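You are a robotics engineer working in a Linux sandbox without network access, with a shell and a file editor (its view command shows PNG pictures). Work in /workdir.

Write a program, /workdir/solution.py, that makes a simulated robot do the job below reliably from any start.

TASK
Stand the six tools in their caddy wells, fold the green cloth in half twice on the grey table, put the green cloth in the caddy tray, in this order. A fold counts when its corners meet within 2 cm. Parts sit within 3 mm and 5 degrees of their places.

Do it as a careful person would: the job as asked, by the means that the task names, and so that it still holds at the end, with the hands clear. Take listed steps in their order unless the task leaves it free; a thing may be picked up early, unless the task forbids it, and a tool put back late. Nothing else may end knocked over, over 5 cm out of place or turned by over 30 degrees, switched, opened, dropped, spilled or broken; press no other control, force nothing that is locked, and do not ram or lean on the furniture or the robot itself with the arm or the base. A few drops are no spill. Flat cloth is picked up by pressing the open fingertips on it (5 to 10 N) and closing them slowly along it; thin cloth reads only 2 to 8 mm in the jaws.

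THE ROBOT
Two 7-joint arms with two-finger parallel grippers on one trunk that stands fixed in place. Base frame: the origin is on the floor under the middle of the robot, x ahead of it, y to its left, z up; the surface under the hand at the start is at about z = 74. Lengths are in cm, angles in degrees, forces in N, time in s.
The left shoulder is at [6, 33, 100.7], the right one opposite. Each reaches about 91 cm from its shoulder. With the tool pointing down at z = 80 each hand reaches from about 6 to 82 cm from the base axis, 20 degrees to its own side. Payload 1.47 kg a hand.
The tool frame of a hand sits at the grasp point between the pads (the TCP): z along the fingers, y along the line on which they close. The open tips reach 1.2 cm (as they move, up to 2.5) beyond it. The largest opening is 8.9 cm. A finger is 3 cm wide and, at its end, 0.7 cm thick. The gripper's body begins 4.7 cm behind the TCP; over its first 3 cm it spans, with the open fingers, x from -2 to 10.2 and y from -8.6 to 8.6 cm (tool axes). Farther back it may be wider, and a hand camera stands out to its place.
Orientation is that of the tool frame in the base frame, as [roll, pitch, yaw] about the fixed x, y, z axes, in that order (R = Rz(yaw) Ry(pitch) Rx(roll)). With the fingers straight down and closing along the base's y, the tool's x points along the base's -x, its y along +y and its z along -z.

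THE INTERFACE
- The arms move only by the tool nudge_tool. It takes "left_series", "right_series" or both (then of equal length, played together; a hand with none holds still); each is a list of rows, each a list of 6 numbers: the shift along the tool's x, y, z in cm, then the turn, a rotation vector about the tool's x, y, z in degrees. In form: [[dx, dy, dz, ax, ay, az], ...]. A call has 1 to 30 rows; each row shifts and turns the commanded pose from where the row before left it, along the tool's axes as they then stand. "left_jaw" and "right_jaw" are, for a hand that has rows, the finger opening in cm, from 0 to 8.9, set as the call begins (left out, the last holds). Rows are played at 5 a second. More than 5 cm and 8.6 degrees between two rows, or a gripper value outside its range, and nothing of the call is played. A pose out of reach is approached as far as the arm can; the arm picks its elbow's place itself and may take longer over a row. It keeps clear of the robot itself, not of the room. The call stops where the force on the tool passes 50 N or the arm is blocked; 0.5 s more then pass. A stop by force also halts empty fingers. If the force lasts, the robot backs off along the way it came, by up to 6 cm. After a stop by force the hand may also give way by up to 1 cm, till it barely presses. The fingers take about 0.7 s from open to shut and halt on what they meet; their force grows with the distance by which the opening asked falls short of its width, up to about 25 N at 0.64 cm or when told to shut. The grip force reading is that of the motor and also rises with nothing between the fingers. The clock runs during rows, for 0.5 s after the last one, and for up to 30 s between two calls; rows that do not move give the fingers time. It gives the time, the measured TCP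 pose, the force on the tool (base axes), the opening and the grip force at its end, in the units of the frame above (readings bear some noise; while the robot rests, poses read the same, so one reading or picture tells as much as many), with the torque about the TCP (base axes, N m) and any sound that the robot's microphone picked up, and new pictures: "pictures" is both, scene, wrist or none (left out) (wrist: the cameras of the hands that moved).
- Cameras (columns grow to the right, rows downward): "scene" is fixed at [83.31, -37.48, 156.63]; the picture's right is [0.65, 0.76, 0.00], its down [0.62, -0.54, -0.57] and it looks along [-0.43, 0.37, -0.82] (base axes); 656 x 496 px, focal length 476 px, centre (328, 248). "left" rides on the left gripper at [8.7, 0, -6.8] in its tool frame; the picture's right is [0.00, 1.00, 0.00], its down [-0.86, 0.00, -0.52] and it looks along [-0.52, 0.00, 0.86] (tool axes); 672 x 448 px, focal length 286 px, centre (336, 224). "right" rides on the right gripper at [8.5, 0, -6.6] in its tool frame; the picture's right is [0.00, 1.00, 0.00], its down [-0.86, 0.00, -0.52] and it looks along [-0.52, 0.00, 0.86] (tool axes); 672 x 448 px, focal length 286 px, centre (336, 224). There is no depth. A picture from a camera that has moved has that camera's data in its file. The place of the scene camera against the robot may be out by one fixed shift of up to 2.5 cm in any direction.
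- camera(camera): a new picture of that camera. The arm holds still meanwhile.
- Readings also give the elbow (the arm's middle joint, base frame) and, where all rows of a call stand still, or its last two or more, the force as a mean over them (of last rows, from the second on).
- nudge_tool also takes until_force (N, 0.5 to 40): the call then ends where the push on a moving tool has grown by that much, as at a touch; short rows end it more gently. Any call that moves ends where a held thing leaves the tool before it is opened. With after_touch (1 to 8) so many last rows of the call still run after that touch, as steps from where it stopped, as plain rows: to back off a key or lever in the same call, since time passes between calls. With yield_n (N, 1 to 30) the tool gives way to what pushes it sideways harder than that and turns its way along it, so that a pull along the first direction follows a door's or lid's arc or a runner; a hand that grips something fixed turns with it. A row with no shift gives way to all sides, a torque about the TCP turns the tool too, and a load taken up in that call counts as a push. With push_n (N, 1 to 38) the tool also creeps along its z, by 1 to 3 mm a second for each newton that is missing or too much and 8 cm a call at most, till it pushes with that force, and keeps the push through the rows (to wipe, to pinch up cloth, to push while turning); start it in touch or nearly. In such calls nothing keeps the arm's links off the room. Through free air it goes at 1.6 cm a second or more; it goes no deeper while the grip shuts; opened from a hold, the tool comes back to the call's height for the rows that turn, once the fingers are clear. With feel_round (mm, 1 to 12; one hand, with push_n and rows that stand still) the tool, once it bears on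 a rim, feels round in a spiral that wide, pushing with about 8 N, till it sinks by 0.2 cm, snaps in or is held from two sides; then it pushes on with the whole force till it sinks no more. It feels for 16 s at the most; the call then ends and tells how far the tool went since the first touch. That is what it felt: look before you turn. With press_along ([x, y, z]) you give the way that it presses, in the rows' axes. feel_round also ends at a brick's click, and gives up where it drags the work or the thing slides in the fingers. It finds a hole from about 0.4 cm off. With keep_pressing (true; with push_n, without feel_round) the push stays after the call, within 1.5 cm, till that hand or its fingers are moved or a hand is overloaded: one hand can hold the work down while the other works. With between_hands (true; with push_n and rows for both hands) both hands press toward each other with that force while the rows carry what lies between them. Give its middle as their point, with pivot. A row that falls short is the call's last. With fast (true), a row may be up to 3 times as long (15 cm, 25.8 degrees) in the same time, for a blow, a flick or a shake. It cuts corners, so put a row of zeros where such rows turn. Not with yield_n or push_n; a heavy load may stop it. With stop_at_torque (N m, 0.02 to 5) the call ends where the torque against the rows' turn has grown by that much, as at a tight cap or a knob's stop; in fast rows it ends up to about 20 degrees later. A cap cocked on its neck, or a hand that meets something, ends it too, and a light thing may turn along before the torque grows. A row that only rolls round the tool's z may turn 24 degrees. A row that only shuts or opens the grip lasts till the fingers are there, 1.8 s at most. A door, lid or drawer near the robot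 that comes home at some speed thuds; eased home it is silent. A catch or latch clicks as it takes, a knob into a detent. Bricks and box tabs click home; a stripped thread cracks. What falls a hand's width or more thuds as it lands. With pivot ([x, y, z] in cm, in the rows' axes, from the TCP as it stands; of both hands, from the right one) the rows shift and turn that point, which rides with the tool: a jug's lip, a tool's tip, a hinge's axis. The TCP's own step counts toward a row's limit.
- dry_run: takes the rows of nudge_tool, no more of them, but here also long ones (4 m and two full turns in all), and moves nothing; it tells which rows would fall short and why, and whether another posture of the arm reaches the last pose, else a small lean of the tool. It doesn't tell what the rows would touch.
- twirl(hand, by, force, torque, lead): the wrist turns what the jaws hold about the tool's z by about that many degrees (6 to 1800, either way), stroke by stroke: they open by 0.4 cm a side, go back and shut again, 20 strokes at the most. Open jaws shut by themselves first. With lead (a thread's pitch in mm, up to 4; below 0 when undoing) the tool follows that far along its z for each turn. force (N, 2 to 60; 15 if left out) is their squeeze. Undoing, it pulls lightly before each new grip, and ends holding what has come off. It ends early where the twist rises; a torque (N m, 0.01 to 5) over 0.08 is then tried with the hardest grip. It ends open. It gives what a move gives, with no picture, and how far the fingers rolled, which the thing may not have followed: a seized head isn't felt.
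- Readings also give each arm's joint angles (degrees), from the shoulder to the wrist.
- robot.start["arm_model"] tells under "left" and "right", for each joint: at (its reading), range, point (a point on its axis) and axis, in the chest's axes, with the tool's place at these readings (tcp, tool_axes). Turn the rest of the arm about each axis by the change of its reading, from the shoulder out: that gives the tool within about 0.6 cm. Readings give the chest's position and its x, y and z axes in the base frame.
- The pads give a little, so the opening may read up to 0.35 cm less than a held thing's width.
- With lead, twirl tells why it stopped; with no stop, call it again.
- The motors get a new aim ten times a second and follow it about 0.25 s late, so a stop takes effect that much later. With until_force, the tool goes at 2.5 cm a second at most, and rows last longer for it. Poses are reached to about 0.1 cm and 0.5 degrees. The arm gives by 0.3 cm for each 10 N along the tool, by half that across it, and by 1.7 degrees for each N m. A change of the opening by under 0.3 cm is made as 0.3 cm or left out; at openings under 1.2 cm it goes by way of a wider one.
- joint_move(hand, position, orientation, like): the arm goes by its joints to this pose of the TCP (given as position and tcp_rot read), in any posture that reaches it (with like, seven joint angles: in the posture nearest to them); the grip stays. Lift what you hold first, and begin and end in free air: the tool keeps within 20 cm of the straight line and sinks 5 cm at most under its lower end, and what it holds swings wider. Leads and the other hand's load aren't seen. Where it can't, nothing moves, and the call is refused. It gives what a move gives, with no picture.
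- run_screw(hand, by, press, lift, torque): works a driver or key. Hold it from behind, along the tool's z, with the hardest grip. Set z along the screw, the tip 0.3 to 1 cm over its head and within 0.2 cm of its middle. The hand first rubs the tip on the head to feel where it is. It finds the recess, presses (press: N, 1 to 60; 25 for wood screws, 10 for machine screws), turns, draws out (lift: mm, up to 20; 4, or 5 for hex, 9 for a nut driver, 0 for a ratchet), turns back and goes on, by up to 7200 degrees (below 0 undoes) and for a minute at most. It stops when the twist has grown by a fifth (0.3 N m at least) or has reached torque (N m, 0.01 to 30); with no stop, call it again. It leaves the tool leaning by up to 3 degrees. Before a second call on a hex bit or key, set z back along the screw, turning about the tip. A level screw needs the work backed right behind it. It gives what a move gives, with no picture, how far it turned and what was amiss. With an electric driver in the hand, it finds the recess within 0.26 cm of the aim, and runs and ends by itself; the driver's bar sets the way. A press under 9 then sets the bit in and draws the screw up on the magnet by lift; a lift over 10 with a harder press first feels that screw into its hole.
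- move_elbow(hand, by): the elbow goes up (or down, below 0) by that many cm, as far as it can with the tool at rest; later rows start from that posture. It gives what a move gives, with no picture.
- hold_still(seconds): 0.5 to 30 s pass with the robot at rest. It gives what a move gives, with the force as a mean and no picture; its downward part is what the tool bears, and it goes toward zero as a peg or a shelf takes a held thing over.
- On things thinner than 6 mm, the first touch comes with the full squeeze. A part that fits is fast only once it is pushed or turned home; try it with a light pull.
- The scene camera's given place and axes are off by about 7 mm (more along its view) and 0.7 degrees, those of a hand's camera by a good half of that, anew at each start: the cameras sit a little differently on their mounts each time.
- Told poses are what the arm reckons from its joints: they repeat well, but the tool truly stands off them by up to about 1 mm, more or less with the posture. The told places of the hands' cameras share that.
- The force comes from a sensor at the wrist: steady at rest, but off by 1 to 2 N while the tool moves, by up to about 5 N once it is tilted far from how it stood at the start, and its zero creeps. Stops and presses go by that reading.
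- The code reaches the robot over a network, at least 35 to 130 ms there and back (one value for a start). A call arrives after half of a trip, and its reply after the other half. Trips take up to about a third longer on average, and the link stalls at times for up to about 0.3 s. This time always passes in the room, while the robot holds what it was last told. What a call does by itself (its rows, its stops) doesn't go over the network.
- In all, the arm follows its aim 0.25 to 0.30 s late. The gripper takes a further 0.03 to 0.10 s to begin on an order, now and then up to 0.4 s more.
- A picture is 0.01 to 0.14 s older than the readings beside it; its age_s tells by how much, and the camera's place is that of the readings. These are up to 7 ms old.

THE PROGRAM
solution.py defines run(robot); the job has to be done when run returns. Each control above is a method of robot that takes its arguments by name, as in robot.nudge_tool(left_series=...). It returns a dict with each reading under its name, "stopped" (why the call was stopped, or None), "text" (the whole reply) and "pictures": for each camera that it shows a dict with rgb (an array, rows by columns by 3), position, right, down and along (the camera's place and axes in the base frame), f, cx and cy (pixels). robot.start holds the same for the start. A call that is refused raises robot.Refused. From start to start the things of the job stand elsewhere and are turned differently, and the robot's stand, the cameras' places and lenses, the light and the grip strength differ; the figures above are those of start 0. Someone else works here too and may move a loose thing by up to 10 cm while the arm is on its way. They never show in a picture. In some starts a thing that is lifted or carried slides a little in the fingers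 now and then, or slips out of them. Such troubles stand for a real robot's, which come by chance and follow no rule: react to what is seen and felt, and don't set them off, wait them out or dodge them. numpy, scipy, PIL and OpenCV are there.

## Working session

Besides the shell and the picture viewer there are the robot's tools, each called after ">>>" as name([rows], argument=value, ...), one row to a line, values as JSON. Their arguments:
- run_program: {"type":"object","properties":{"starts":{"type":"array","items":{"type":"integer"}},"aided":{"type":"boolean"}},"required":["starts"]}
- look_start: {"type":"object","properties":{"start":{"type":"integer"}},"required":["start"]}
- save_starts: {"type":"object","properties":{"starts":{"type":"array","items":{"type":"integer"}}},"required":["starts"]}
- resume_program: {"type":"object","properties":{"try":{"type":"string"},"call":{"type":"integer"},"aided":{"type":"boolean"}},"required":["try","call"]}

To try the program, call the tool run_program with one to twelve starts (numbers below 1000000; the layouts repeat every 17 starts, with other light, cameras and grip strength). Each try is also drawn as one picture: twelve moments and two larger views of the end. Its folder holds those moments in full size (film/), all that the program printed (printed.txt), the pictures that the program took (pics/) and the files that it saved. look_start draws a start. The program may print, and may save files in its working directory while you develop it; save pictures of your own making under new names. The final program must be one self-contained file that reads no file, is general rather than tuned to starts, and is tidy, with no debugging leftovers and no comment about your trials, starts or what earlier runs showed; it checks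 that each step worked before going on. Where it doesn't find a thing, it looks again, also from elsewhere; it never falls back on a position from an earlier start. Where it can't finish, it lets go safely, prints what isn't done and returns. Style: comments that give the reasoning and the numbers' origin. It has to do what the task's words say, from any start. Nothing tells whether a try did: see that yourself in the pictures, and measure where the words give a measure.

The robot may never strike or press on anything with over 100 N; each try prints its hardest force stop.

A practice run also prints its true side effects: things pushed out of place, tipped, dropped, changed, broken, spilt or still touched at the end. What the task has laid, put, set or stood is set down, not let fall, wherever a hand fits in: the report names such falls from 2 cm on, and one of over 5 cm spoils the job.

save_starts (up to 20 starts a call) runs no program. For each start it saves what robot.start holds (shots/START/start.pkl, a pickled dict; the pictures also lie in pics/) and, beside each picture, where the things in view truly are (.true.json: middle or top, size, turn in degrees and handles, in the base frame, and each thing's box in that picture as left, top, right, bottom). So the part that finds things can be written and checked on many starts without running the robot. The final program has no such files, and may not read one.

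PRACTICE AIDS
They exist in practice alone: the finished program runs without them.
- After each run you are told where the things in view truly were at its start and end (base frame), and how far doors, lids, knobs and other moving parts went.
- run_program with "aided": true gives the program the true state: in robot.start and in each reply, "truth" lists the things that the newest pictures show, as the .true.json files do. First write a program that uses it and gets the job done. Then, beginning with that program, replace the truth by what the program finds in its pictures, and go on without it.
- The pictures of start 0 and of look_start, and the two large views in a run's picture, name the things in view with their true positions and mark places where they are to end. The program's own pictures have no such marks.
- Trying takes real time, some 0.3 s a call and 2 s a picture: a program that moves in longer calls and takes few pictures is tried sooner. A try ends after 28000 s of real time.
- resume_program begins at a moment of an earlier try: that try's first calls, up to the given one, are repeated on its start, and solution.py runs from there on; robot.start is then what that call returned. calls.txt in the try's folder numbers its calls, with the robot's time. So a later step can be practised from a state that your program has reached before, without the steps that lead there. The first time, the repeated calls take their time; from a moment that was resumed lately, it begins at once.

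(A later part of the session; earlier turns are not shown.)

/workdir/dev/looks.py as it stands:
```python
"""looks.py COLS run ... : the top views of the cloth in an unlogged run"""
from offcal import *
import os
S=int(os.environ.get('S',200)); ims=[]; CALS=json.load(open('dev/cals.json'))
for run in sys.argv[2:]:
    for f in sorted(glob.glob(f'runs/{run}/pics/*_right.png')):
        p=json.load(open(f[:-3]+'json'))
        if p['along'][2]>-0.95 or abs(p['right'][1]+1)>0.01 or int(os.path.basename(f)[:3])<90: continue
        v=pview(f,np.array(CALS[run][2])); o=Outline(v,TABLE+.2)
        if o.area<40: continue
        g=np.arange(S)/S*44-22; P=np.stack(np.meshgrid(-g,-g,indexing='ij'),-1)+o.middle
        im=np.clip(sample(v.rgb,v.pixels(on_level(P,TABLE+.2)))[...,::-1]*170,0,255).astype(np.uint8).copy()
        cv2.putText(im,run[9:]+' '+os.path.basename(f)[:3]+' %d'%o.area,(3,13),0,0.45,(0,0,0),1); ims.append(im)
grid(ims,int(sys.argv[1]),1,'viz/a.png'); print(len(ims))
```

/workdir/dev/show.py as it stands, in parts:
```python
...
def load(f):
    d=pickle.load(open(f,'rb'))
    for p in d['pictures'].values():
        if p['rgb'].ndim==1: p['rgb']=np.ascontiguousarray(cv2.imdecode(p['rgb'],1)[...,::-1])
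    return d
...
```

View /workdir/viz/a.png

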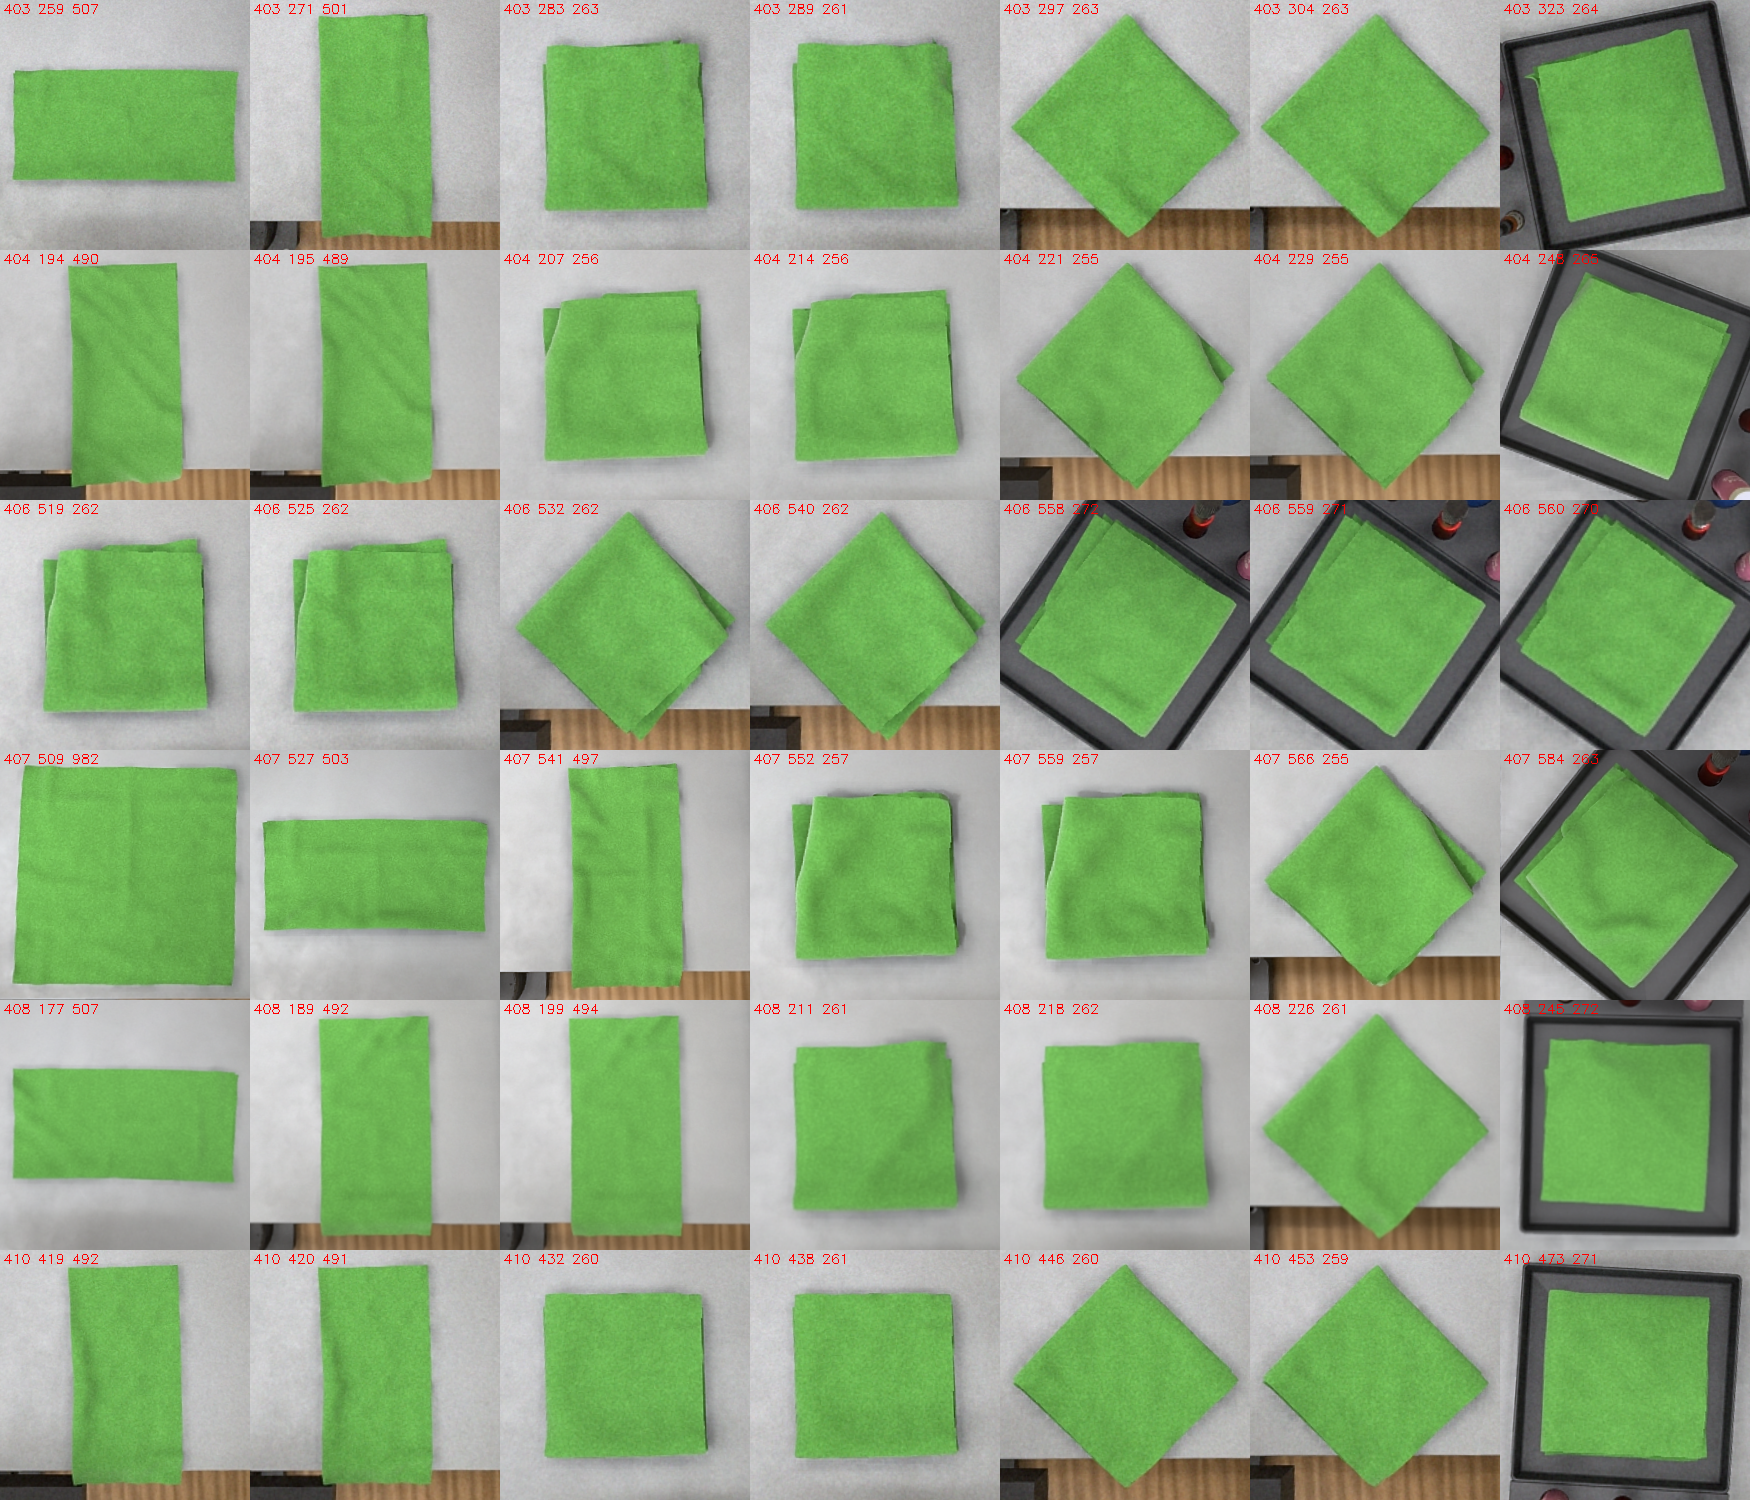

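```bash
cd /workdir; S=170 python3 dev/looks.py 11 058_start401; cp viz/a.png viz/b.png; sed -n 555,632p runs/058_start411/calls.txt | cut -c1-150 | tr '\n' ';'; ls runs/058_start411/pics | grep png | tail -14; sed -n 140,252p src/motion.py
```

```text
51
555 1371.4 s nudge_tool;556 1375.2 s nudge_tool;557 1377.7 s nudge_tool;558 1382.9 s nudge_tool;559 1383.7 s nudge_tool;560 1384.6 s nudge_tool;561 1385.9 s nudge_tool;562 1391.4 s nudge_tool;563 1392.5 s nudge_tool;564 1393.8 s nudge_tool;565 1395.0 s nudge_tool;566 1400.3 s nudge_tool;567 1405.5 s nudge_tool;568 1409.6 s nudge_tool;569 1411.7 s nudge_tool;570 1413.2 s nudge_tool;571 1414.4 s nudge_tool;572 1419.9 s nudge_tool;573 1422.8 s nudge_tool;574 1427.0 s nudge_tool;575 1429.2 s nudge_tool;576 1430.1 s nudge_tool;577 1436.4 s nudge_tool;578 1437.7 s nudge_tool;579 1442.1 s nudge_tool;580 1443.8 s nudge_tool;581 1447.9 s nudge_tool;582 1451.6 s nudge_tool;583 1454.2 s nudge_tool;584 1459.4 s nudge_tool;585 1460.8 s nudge_tool;586 1462.2 s nudge_tool;587 1463.5 s nudge_tool;588 1468.2 s nudge_tool;589 1469.2 s move_elbow;590 1476.7 s nudge_tool;591 1480.3 s nudge_tool;592 1486.1 s nudge_tool;593 1487.2 s nudge_tool;594 1489.8 s nudge_tool;595 1491.6 s nudge_tool;596 1494.1 s nudge_tool;597 1495.0 s nudge_tool;598 1495.9 s nudge_tool;599 1497.8 s nudge_tool;600 1499.8 s joint_move;601 1500.7 s nudge_tool;602 1501.6 s nudge_tool;603 1504.1 s nudge_tool;604 1505.2 s nudge_tool;605 1507.1 s nudge_tool;606 1509.3 s joint_move;607 1510.2 s nudge_tool;608 1511.1 s nudge_tool;609 1513.6 s nudge_tool;610 1514.6 s nudge_tool;611 1516.4 s nudge_tool;612 1518.7 s joint_move;613 1519.5 s nudge_tool;614 1520.4 s nudge_tool;615 1522.9 s nudge_tool;616 1523.7 s nudge_tool;617 1525.6 s nudge_tool;618 1527.9 s joint_move;619 1528.7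 s nudge_tool;620 1529.6 s nudge_tool;621 1532.1 s nudge_tool;622 1533.0 s nudge_tool;623 1534.8 s nudge_tool;624 1537.1 s joint_move;625 1538.0 s nudge_tool;626 1538.8 s nudge_tool;627 1541.3 s nudge_tool;628 1542.2 s nudge_tool;629 1544.1 s nudge_tool;630 1546.3 s joint_move;631 1547.2 s nudge_tool;632 1548.0 s nudge_tool;642_left.png
644_right.png
659_right.png
661_right.png
667_right.png
673_right.png
679_right.png
685_right.png
692_right.png
698_right.png
704_right.png
710_right.png
716_right.png
722_right.png
    half, tip = opening / 2, finger_tips(opening) - TIP
    return np.array([[(-1.5, half, -7), (1.5, half + 1.3, tip)],
                     [(-1.7, half, -7), (1.7, half + 2.5, tip - 3.6)],
                     [(-2.0, half, -7), (2.0, half + 4.1, tip - 5.2)],
                     [(-2.0, 0, -30), (10.2, 5.0, -7)],
                     [(-5.0, 0, -30), (5.0, 5.0, -10)]])


def hand_clearance(p, opening, balls):
    """The least distance from the hand to the balls (x, y, z, radius)."""
    local = (balls[:, :3] - p[:3]) @ axes(p)
    local[:, 1] = np.abs(local[:, 1])
    boxes = hand_boxes(opening)[:, :, None]
    outside = np.maximum(np.maximum(boxes[:, 0] - local, local - boxes[:, 1]), 0)
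    return np.min(np.linalg.norm(outside, axis=2) - balls[:, 3], initial=9.0)


def aimed(target, z, yaw, tilt=0.0, off=14.0):
    """The pose, with the fingertips at z, whose camera sees the target `off` degrees from the tool's axis."""
    p = pose((0, 0), z, yaw, -tilt * towards(yaw))
    camera = axes(p) @ (8.6, 0, -6.7 - TIP)
    ray = axes(p) @ (-np.sin(np.radians(off)), 0, np.cos(np.radians(off)))
    p[:2] = np.asarray(target[:2]) - camera[:2] - ray[:2] * (target[2] - z - camera[2]) / ray[2]
    return p


class Arms:
    """Both arms, moved by poses in the base frame."""

    def __init__(self, robot):
        self.robot = robot
        self.reading = robot.start

    def call(self, control, **arguments):
        try:
            self.reading = getattr(self.robot, control)(**arguments)
        except self.robot.Refused as refusal:
            raise Setback(str(refusal)) from refusal
        return self.reading

    def time(self):
        return self.reading["time_s"]

    def tool_axes(self, hand):
        return Rotation.from_euler("xyz", self.reading[hand + "_tcp_rot"], degrees=True).as_matrix()

    def tcp(self, hand):
        return np.array(self.reading[hand + "_position"], float)

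    def gap(self, hand):
        return self.reading[hand + "_finger_gap"]

    def pose(self, hand):
        R = self.tool_axes(hand)
        lean = unit(R[:2, 2]) * np.degrees(np.arccos(np.clip(-R[2, 2], -1, 1)))
        upright = Rotation.from_rotvec([-lean[1], lean[0], 0.0], degrees=True).as_matrix() @ R
        # The last joint reads 180 less than the hand's turn against the arm, which tells the full turns.
        tip = self.tcp(hand) + TIP * R[:, 2]
        arm = heading(tip[:2] - SHOULDER[hand][:2])
        rough = arm + SIDE[hand] * (self.reading[hand + "_joint angles"][6] + 180)
        return pose(tip, tip[2], rough + wrap(heading(-upright[:2, 0]) - rough), lean)

    def move(self, step=4.0, turn=8.0, jaw=None, rest=0, look=False, **options):
        """Take the hands (left=, right=: a pose or a list of poses) along their ways together.

        A row is at most `step` cm and `turn` degrees long; `rest` rows stand
        still at the end. Returns whether the move ran to its end.
        """
        ways = {h: np.vstack([self.pose(h), options.pop(h)]) for h in HANDS if h in options}
        legs = np.max([self._leg_rows(way, step, turn) for way in ways.values()], axis=0)
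        marks = np.r_[0.0, np.cumsum(np.maximum(legs, 1e-3))]
        count = int(np.ceil(marks[-1]))
        times = np.linspace(0, marks[-1], count + 1)
        if step > 1.5 and "until_force" not in options:
            # A short first and last row keep held things from swinging and the arm from lagging.
            count += 1
            times = np.r_[0.0, (np.arange(1, count) - 0.5) / (count - 1), 1.0] * marks[-1]
        rows = {}
        for hand, way in ways.items():
            poses = np.column_stack([np.interp(times, marks, column) for column in way.T])
            rows[hand] = [self._row(a, b) for a, b in zip(poses, poses[1:])] + [[0.0] * 6] * rest
        for first in range(0, count + rest, 30):
            arguments = dict(options)
            for hand in rows:
                arguments[hand + "_series"] = rows[hand][first:first + 30]
                opening = jaw.get(hand) if isinstance(jaw, dict) else jaw
                if opening is not None and first == 0:
                    arguments[hand + "_jaw"] = float(opening)
            if look and first + 30 >= count + rest:
                arguments["pictures"] = "wrist"
            if self.call("nudge_tool", **arguments)["stopped"]:
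                return False
        return True

    def stay(self, hands, rows=1, jaw=None, **options):
        """Rows that stand still: for the fingers, for pressing or for a mean of the force."""
        for hand in hands:
            options[hand + "_series"] = [[0.0] * 6] * rows
            if jaw is not None:
                options[hand + "_jaw"] = float(jaw)
        return not self.call("nudge_tool", **options)["stopped"]

    @staticmethod
    def _leg_rows(way, step, turn):
        change = np.diff(way, axis=0)
        angle = np.abs(change[:, 3]) + np.linalg.norm(change[:, 4:], axis=1)
        return np.maximum(np.linalg.norm(change[:, :3], axis=1) / step, angle / turn)

    @staticmethod
    def _row(a, b):
        Ra, Rb = axes(a), axes(b)
        shift = Ra.T @ ((b[:3] - TIP * Rb[:, 2]) - (a[:3] - TIP * Ra[:, 2]))
        return [float(v) for v in np.r_[shift, Rotation.from_matrix(Ra.T @ Rb).as_rotvec(degrees=True)]]
```

View /workdir/viz/b.png

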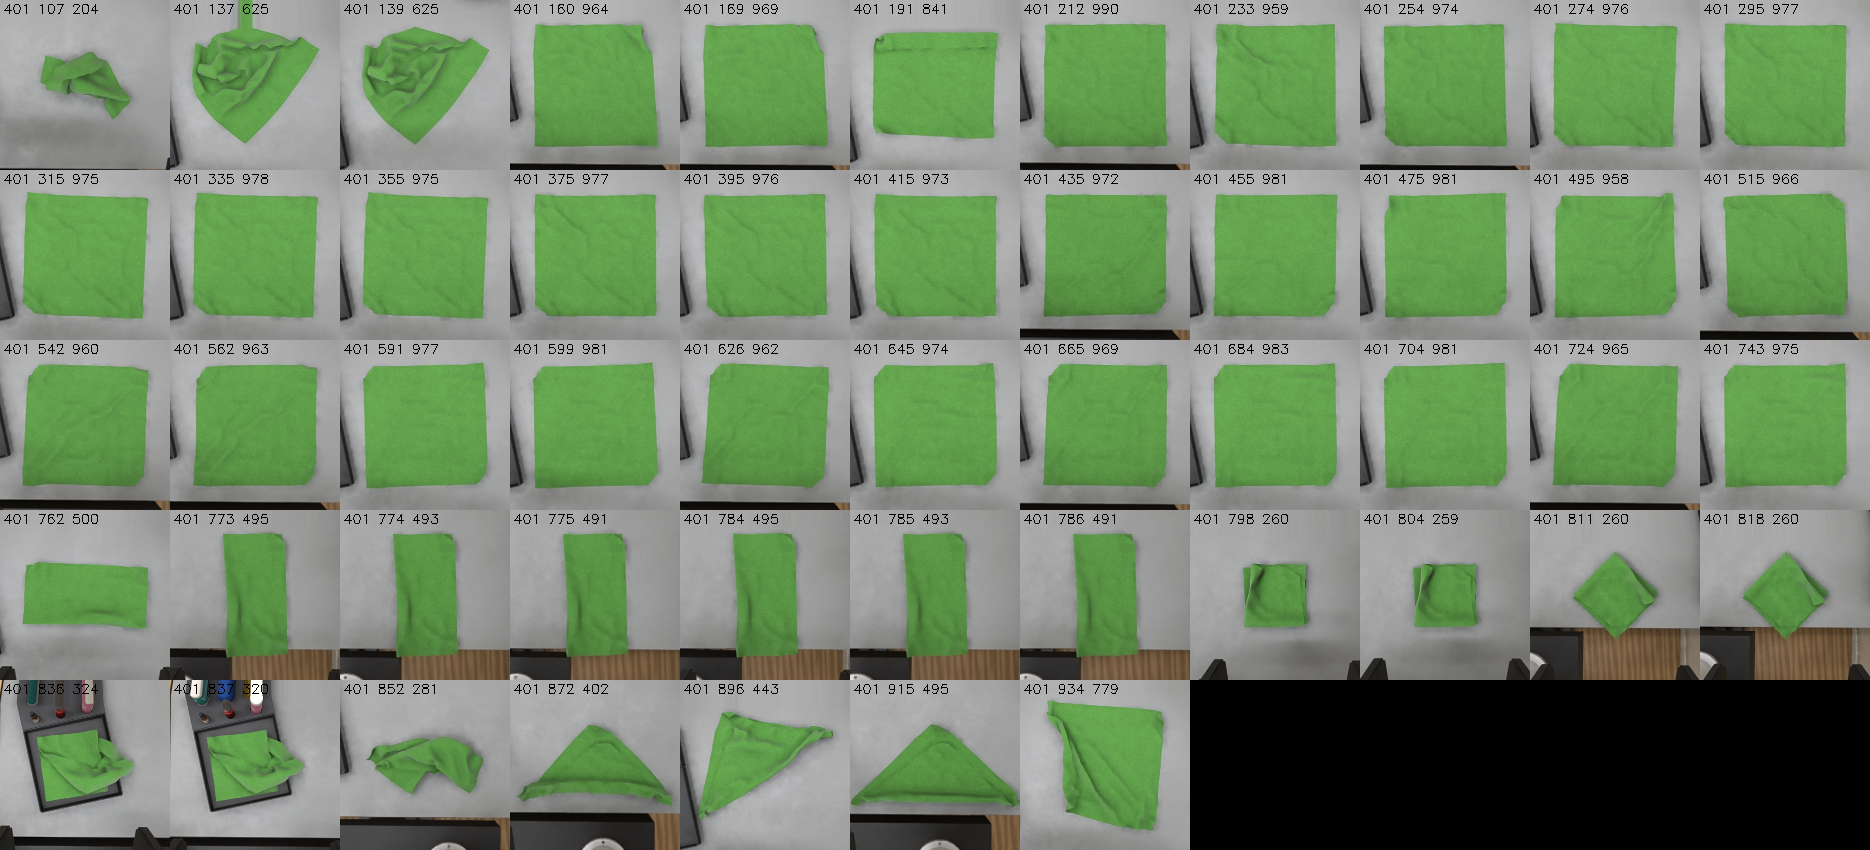

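View /workdir/runs/058_start411/film.png

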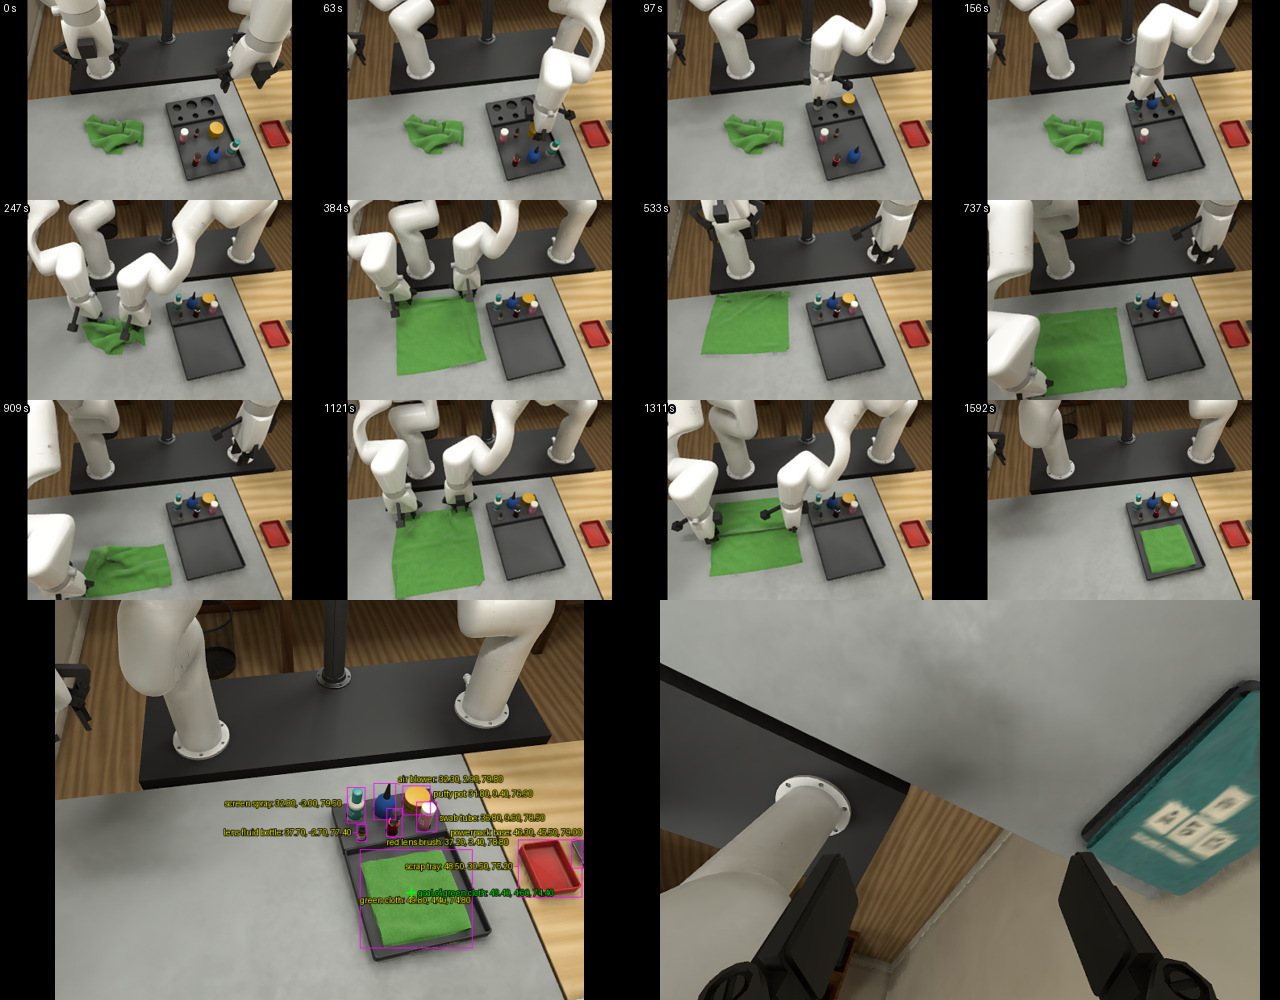

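```bash
cd /workdir; cat src/work.py; ls runs/058_start411/ runs/058_start411/film; for n in 659 661 667 673 722; do python3 -c "
import json;p=json.load(open('runs/058_start411/pics/${n}_right.png'[:-3]+'json'));print($n,{k:(v if not isinstance(v,list) else [round(x,2) for x in v]) for k,v in p.items() if k in('position','along','right','time_s')})"; done; python3 - <<'EOF'
import cv2,numpy as np
ims=[cv2.resize(cv2.imread('/workdir/runs/058_start411/pics/%d_right.png'%n),None,fx=.8,fy=.8) for n in (659,661,667,722)]
cv2.imwrite('/workdir/viz/a.png',np.vstack([np.hstack(ims[:2]),np.hstack(ims[2:])]))
EOF
```

```text
# ---------------------------------------------------------------------------
# The workplace: what is known of the things, and how to look at them
# ---------------------------------------------------------------------------

CLEAR = 88.0  # fingertips at this height pass over the tallest tool (85.2) and any heap of cloth
PARKED = {"left": pose((30, 45), 104, 120), "right": pose((33, -47), 104, -150)}


class Workplace:
    def __init__(self, robot):
        self.arms = Arms(robot)
        self.mount = {hand: np.zeros(6) for hand in HANDS}
        self.table = Table()
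        self.caddy = None
        self.tools = the_tools()

    def go(self, **move):
        """A move that is meant to touch nothing."""
        if not self.arms.move(**move):
            raise Setback(self.arms.reading["stopped"])
        for hand in HANDS:
            if hand in move and dist(self.arms.pose(hand)[:3], np.atleast_2d(move[hand])[-1, :3]) > 2.5:
                raise Setback(f"the {hand} arm doesn't get there")

    def way_to(self, hand, p):
        """The way to a pose: up, over and down."""
        here = self.arms.pose(hand)
        if dist(here[:2], p[:2]) < 1.5 and abs(here[3] - p[3]) < 10:
            return [p]
        up = at_height(here, max(here[2], CLEAR))
        if SIDE[hand] * here[1] < -15:
            up[0] = max(up[0], 33)  # straight up it would meet the other arm's shoulder
        return [in_reach(hand, up, 1), in_reach(hand, at_height(p, max(p[2], CLEAR)), 1), p]

    def park(self, hand):
        if dist(self.arms.pose(hand)[:3], PARKED[hand][:3]) > 3:
            self.go(**{hand: self.way_to(hand, PARKED[hand])})

    def by_joints(self, hand, p):
        """Go to a pose in free air by the joints, so as to end with the elbow up and every joint far from its stops."""
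        R = axes(p)
        like = [heading(p[:2] - SHOULDER[hand][:2]), 0, 0, 110, 0, 75, SIDE[hand] * (p[3] - middle_yaw(hand, p))]
        try:
            self.arms.call("joint_move", hand=hand, position=(p[:3] - TIP * R[:, 2]).tolist(),
                           orientation=Rotation.from_matrix(R).as_euler("xyz", degrees=True).tolist(),
                           like=[float(angle) for angle in like])
        except Setback:
            self.go(**{hand: p}, step=3)

    def raise_elbow(self, hand):
        """Bring the elbow up while the hand stays where it is."""
        self.arms.call("move_elbow", hand=hand, by=40)
        if abs(self.arms.reading[hand + "_joint angles"][2]) > 50:
            self.by_joints(hand, self.arms.pose(hand))

    def straighten(self, hand, anyway=False):
        """Free an arm that is stretched out, or cramped because its upper arm or wrist has rolled over."""
        joints, p = self.arms.reading[hand + "_joint angles"], self.arms.pose(hand)
        if anyway or abs(joints[2]) > 95 or joints[3] < 5 or joints[5] < -20:
            away = p[:2] - SHOULDER[hand][:2]
            out = SHOULDER[hand][:2] + np.clip(np.linalg.norm(away), 36, 62) * unit(away)
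            self.arms.move(**{hand: [pose(out, max(p[2], CLEAR), p[3]), pose(out, CLEAR + 12, p[3])]}, step=3)
            if self.arms.pose(hand)[2] > CLEAR + 6:
                self.by_joints(hand, pose((42, 36 * SIDE[hand]), 104, 180 * SIDE[hand]))

    def view(self, hand):
        """The picture that the hand's camera took at the end of the last move."""
        view = View(self.arms.reading["pictures"][hand], self.mount[hand])
        view.hide_fingers(self.arms.pose(hand)[:3], self.arms.tool_axes(hand), self.arms.gap(hand))
        return view

    def look(self, hand, p, jaw=OPEN):
        self.go(**{hand: self.way_to(hand, in_reach(hand, p))}, jaw=jaw, rest=1, look=True)
        return self.view(hand)

    def get_ready(self):
        """Find the caddy and calibrate both hand cameras on it."""
        for _ in range(4):
            try:
                self.find_caddy()
                self.calibrate("right")
                self.calibrate("left")
                return
            except Setback:
                for hand in HANDS:
                    self.straighten(hand, anyway=True)
        raise GiveUp("the hands don't get to where they can see the caddy")

    def set_caddy(self, caddy):
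        """Note the caddy's new place; the tools in it have gone along."""
        for tool in self.tools:
            if tool.foot is not None and self.caddy.outside(tool.foot[:2]) < 0:
                tool.foot = on_level(caddy.to_base(self.caddy.to_own(tool.foot[:2])), tool.foot[2])
        self.caddy = caddy

    def check_caddy(self):
        """Look with the left hand whether the caddy has been moved."""
        view = self.look("left", aimed(on_level(self.caddy.middle, RIM), 102, self.arms.pose("left")[3], tilt=10))
        caddy = self.follow_caddy("left", [view])
        if caddy is None:
            self.find_caddy()
            raise Setback("the caddy isn't where it was")
        self.set_caddy(caddy)

    def find_caddy(self):
        """Look for the caddy, first where the left hand works best, then round that."""
        self.park("right")
        for target in ((46, 7), (46, -12), (46, 26), (62, 7), (34, 7), (46, 7)):
            view = self.look("left", aimed((*target, RIM), 109, 180, tilt=14))
            score, caddy = spot_caddy(view)
            log('spot', score, caddy and caddy.place)  # DEV
            if score > 0.42:
                self.set_caddy(caddy)
                self.table.add(view, caddy)
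                return
        raise GiveUp("I can't find the caddy")

    def calibrate(self, hand):
        """Find how the camera sits on the hand, from the caddy's edges as seen from all round.

        Its told place is off by more than the 1 mm of play that a tool has in its well.
        """
        for _ in range(4):
            self.park(OTHER[hand])
            wells = on_level(self.caddy.to_base((0, 7)), RIM)
            arm = heading(wells[:2] - SHOULDER[hand][:2])
            views, edges, caddies = [], [], []
            for turn, z, tilt, aside in ((70, 92, 0, 0), (180, 101, 20, 7), (180, 92, 0, -7), (290, 92, 0, 0)):
                yaw = arm + SIDE[hand] * turn
                view = self.look(hand, aimed(wells + on_level(aside * towards(yaw + 90), 0), z, yaw, tilt))
                score, caddy = spot_caddy(view, self.caddy)
                if score < 0.3:
                    break
                self.table.add(view, caddy)
                caddy, found, _ = trace_caddy(view, caddy, np.zeros(6), 2.0)
                views.append(view), edges.append(found), caddies.append(caddy)
            else:
                caddy, mount, share = fit_caddy(views, edges, caddies[-1], np.zeros(6), 2.0)
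                log('calibrated', hand, caddy.place, mount, share, self.table.near, self.table.left)  # DEV
                # Under half of the edges fit if the caddy was moved between the views.
                if share > 0.45:
                    self.caddy, self.mount[hand] = caddy, mount
                    return
            self.find_caddy()
        raise GiveUp("I can't see the caddy's edges well enough")

    def follow_caddy(self, hand, views):
        """Where the views show the caddy, if it's still near its known place."""
        mount, caddy = self.mount[hand], self.caddy
        for _ in range(2):
            traced = [trace_caddy(view, caddy, mount, 0.01) for view in views]
            caddy, _, share = fit_caddy(views, [edges for _, edges, _ in traced], traced[0][0], mount, 0.01)
            score = np.mean([edge_score(view, caddy) for view in views])
            log('follow', caddy.place, share, score)  # DEV
            if share > 0.4 and score > 0.35:
                return caddy
            caddy = spot_caddy(views[0])[1] or self.caddy
        return None
runs/058_start411/:
calls.txt
film
film.png
pics
printed.txt
solution.py

runs/058_start411/film:
00_0s.png
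01_63s.png
02_97s.png
03_156s.png
04_247s.png
05_384s.png
06_533s.png
07_737s.png
08_909s.png
09_1121s.png
10_1311s.png
11_1592s.png
659 {'position': [46.75, -9.18, 99.03], 'right': [-0.39, -0.74, -0.55], 'along': [-0.09, 0.62, -0.78]}
661 {'position': [46.83, -8.67, 99.38], 'right': [-0.37, -0.76, -0.53], 'along': [-0.1, 0.6, -0.8]}
667 {'position': [46.94, -7.88, 99.74], 'right': [-0.34, -0.8, -0.5], 'along': [-0.12, 0.56, -0.82]}
673 {'position': [46.97, -7.4, 99.89], 'right': [-0.32, -0.81, -0.48], 'along': [-0.14, 0.55, -0.83]}
722 {'position': [47.01, -2.38, 101.73], 'right': [-0.15, -0.94, -0.3], 'along': [-0.26, 0.33, -0.91]}
```

View /workdir/viz/a.png

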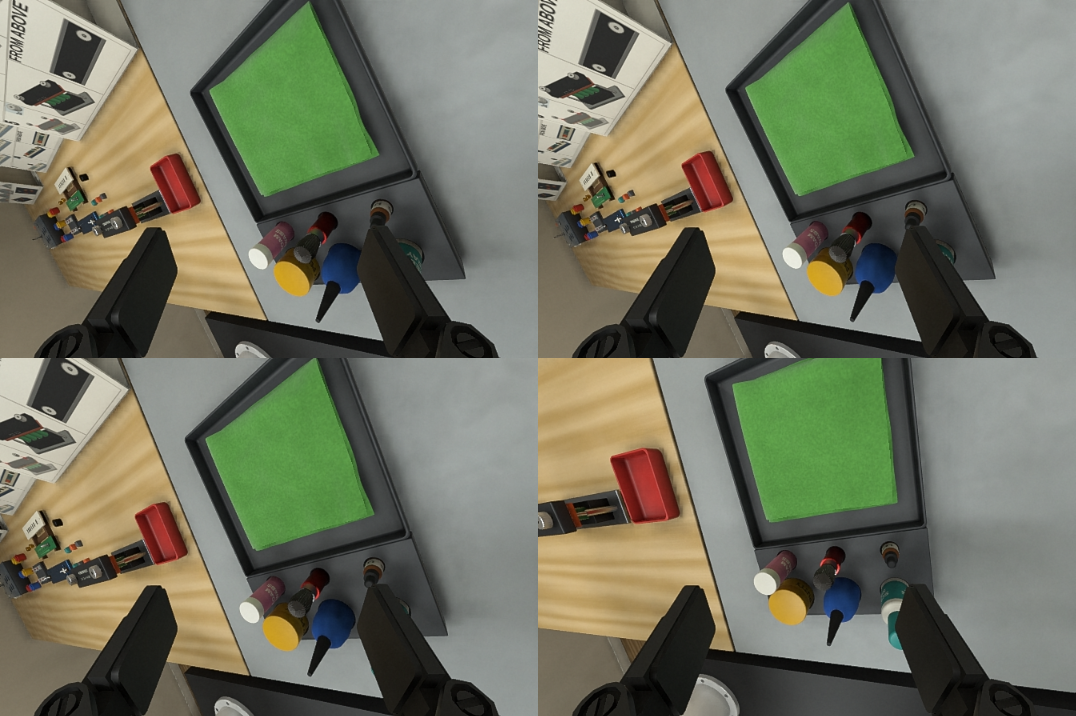

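```bash
cd /workdir; sed -i "s#sorted(glob.glob(f'runs/{run}/pics/\*_right.png'))#sorted(glob.glob(f'runs/{run}/pics/*_right.png'),key=lambda f:int(os.path.basename(f).split('_')[0]))#" dev/looks.py; S=150 python3 dev/looks.py 13 058_start405 058_start406 058_start407 058_start410 058_start411
```

```text
150
```

View /workdir/viz/a.png

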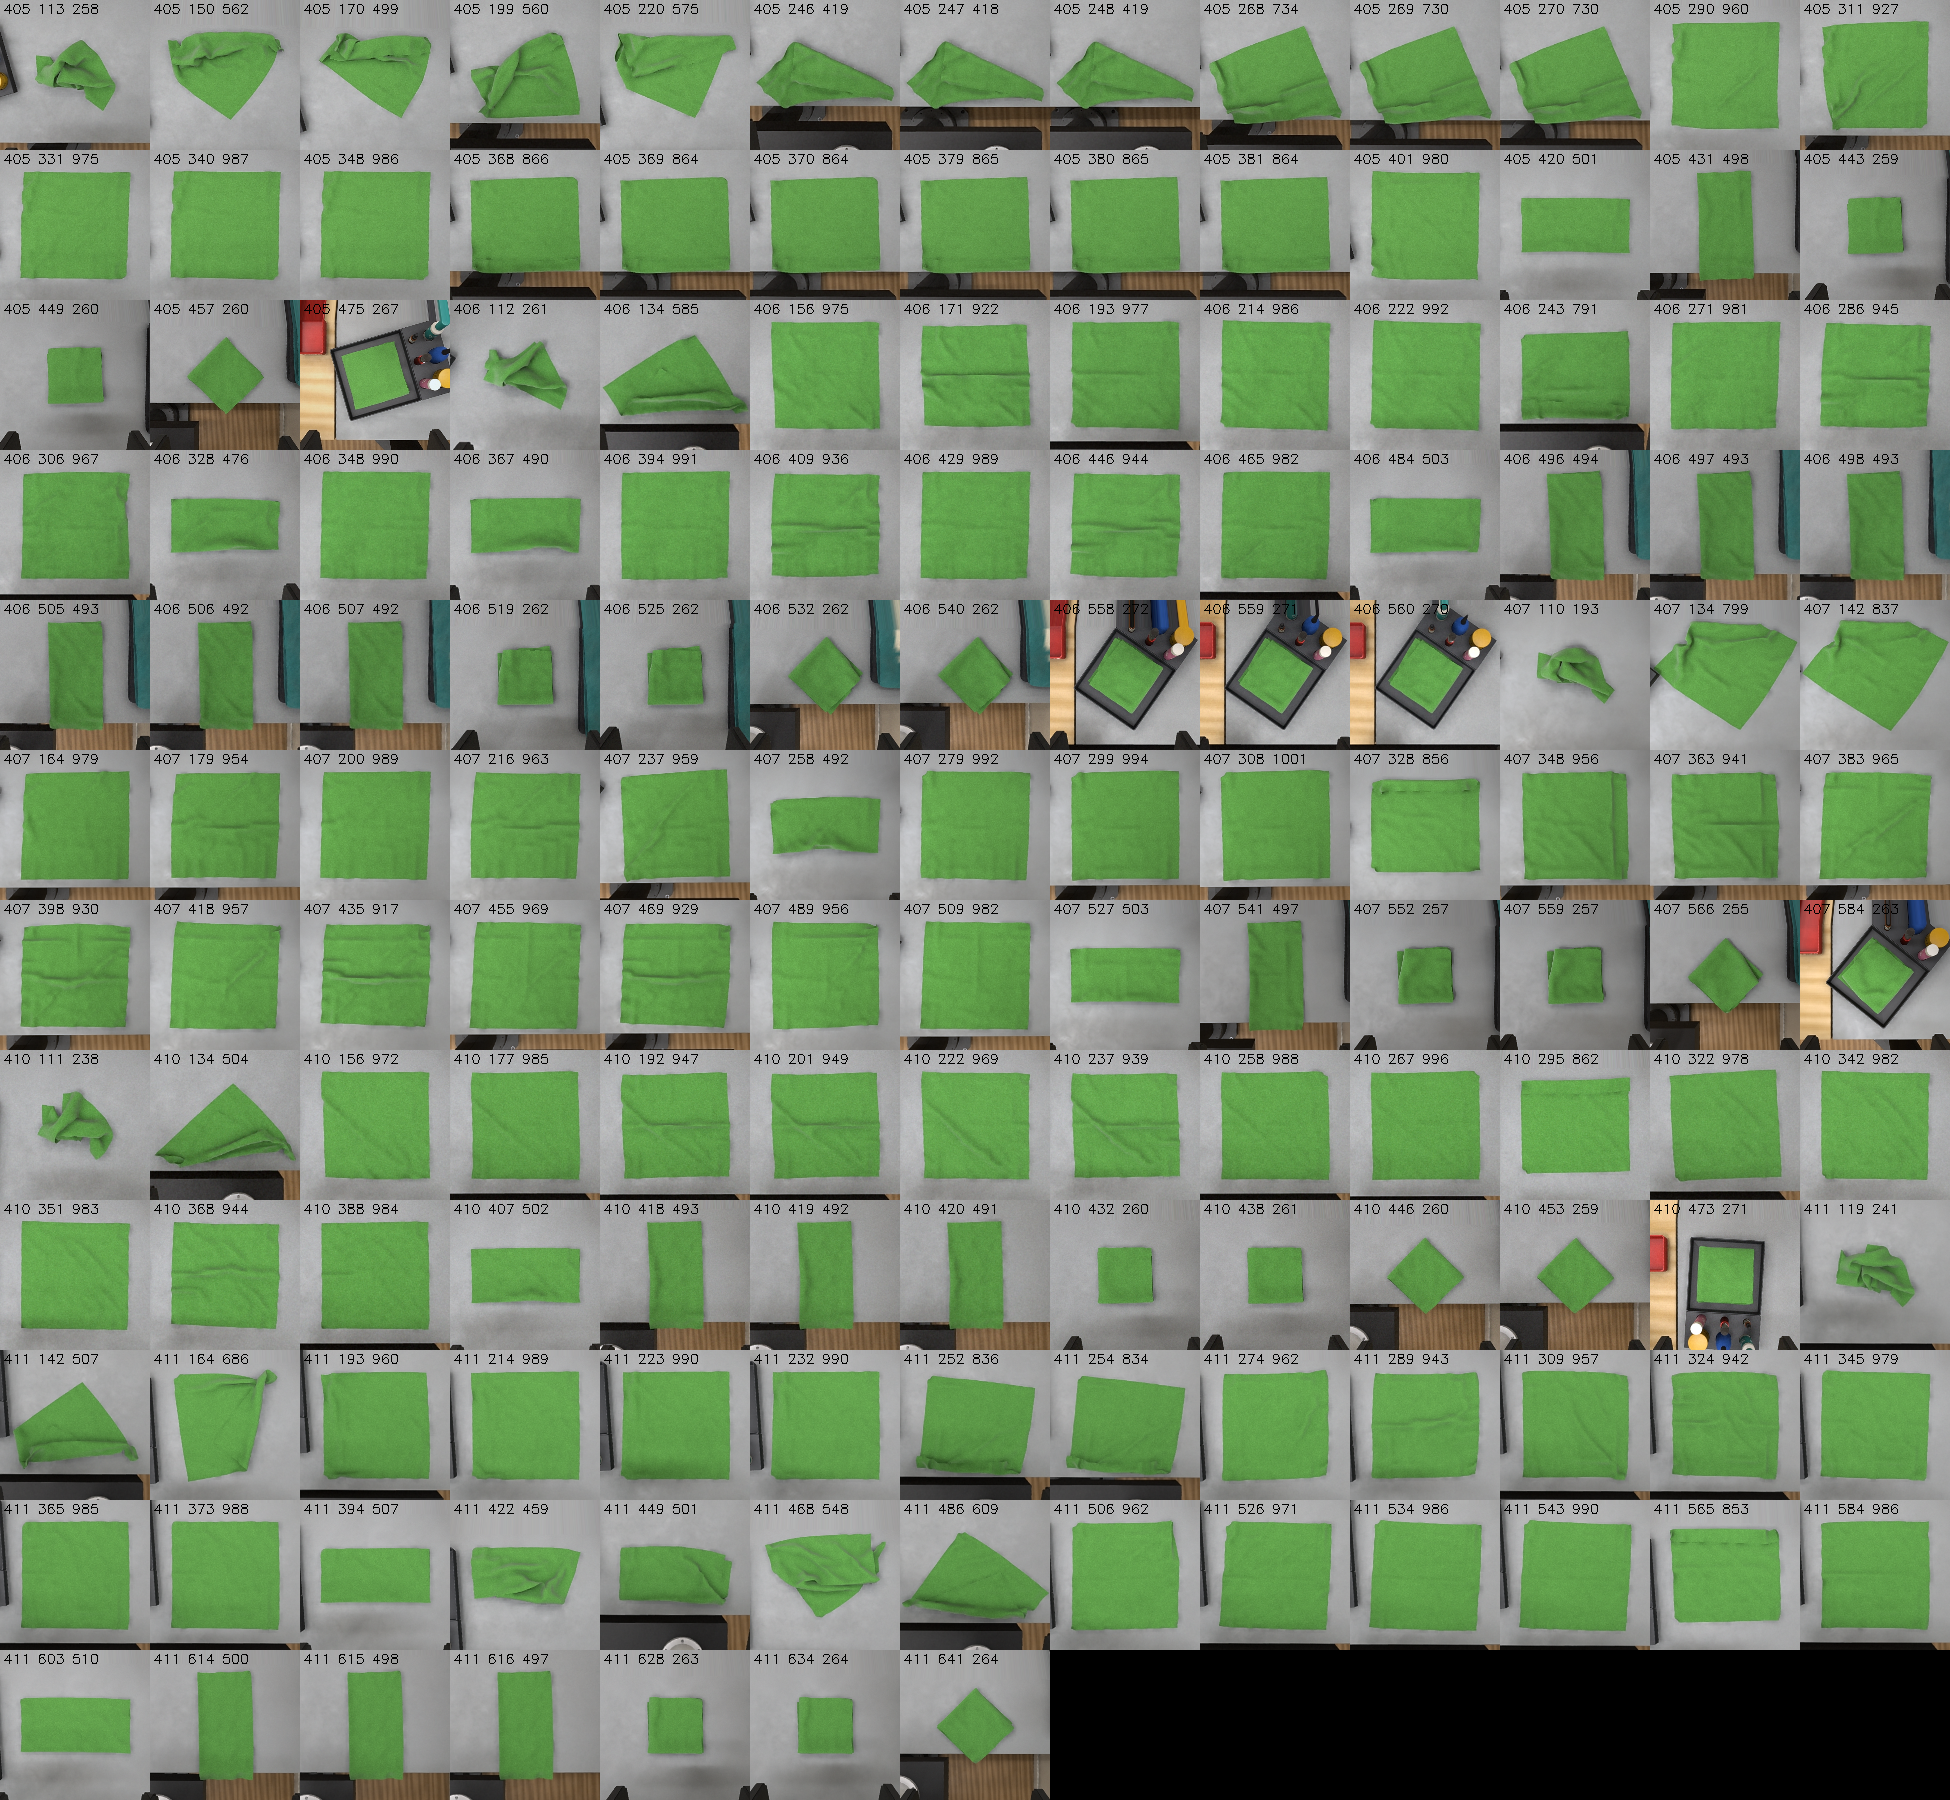

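```bash
cd /workdir; for r in runs/052_start2* runs/051_start*; do echo "$(basename $r): $(grep -A400 'fold merits' $r/log.txt | grep -E 'fold merits|GRIP|\*\* sides 1|SETBACK' | awk '/fold merits/{f=1;next} f==1&&/GRIP/{printf "[%s %s: %s %s] ",$2,$3,$4,$5; f=2; next} f==2&&/SETBACK/{printf "X | "; f=0} f==2&&/sides 1/{$1="";$2="";$3="";printf "%s | ",$0; f=0}')"; done | cut -c1-700
```

```text
052_start200: [3.8 9: 0.63 0.24] X | [3.3 10: 0.45 0.24] X | [4.5 8: 0.35 0.53]    [32.82 15.86 31.64 16.53] [1.49 0.82 0.04 0.06] [0.7 1.2 0. ] [ 2.6 -1.2 0.4] | [3.8 9: 0.63 0.24] X | [3.3 10: 0.38 0.56] X | [4.5 8: 0.35 0.45]    [31.48 15.26 31.66 15.71] [0.08 0.08 0.39 0.03] [ 0.1 -0.1 0.7] [-1.8 -0.7 1. ] | 
052_start201: [3.8 9: 0.38 0.26]    [31.94 15.96 31.67 15.69] [0.3 0.18 0.18 0.09] [0.2 0.2 0. ] [-0.1 0.1 0.6] | [3.8 9: 0.26 0.32]    [33.01 16.32 31.86 15.68] [0.37 1.39 1.41 0.1 ] [-1.8 -1. 0.8] [-0.1 1.6 0.5] | 
052_start202: [3.8 9: 0.22 0.22]    [32.54 16.05 31.85 16.01] [0.32 0.31 0.23 0.17] [-0.2 0.4 0.4] [-0.4 0.4 0.7] | [3.8 9: 0.22 0.22]    [32.5 15.85 31.47 15.99] [0.33 0.39 0.2 0.11] [-0.1 -0.2 0.4] [-0.2 -0.3 0.1] | 
052_start203: [3.8 9: 0.25 0.25]    [32.13 15.74 31.55 16.07] [0.25 0.39 0.29 0.28] [ 0.2 -0.6 0.2] [-0.2 -0.2 0.2] | 
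052_start204: [3.8 9: 0.24 0.24]    [32.27 16.11 31.71 16.05] [0.34 0.36 0.14 0.24] [-0.1 -0.3 0.9] [-0.5 -0.5 0.4] | 
052_start205: [3.8 9: 0.24 0.24]    [32.09 16.12 31.5 15.58] [0.39 0.31 0.08 0.06] [-0.3 -0.1 0.4] [0.4 0.5 0.2] | 
052_start206: [3.8 9: 0.24 0.51] X | [3.3 10: 0.51 0.24] X | [4.5 8: 1.04 0.24]    [32.03 16.06 31.16 16.05] [0.3 0.57 0.39 0.1 ] [0.5 0.3 0. ] [-1.9 0.1 0. ] | 
052_start207: [3.8 9: 0.25 0.25]    [31.98 16.08 32.03 16.01] [0.51 0.13 0.14 0.22] [-0.1 0.2 0.3] [-0.3 -0.1 0.5] | 
052_start208: [3.8 9: 0.28 0.28]    [32.27 15.84 31.47 15.82] [0.31 0.48 0.04 0.13] [-0.2 -0.2 0. ] [-0.2 -0.5 0.1] | 
052_start209: [3.8 9: 0.23 0.23]    [32.12 16.17 31.17 15.91] [0.05 0.49 0.19 0.12] [-0.1 -0.8 0. ] [-0.4 -0.7 0.7] | 
052_start210: [3.8 9: 0.24 0.24]    [31.97 16.23 31.73 16.02] [0.18 0.31 0.16 0.02] [0. 0. 0.7] [-0.7 -0.1 0.4] | 
052_start211: [3.8 9: 0.24 0.24]    [31.91 15.98 31.42 15.96] [0.41 0.38 0.08 0.14] [-0.1 -0.6 0.2] [0.6 0.4 0.4] | 
051_start0: 
051_start1: 
051_start11: 
051_start13: 
051_start15: 
051_start2: 
051_start3: 
051_start4: 
051_start6: 
051_start7: 
051_start8: 
051_start9: 
```

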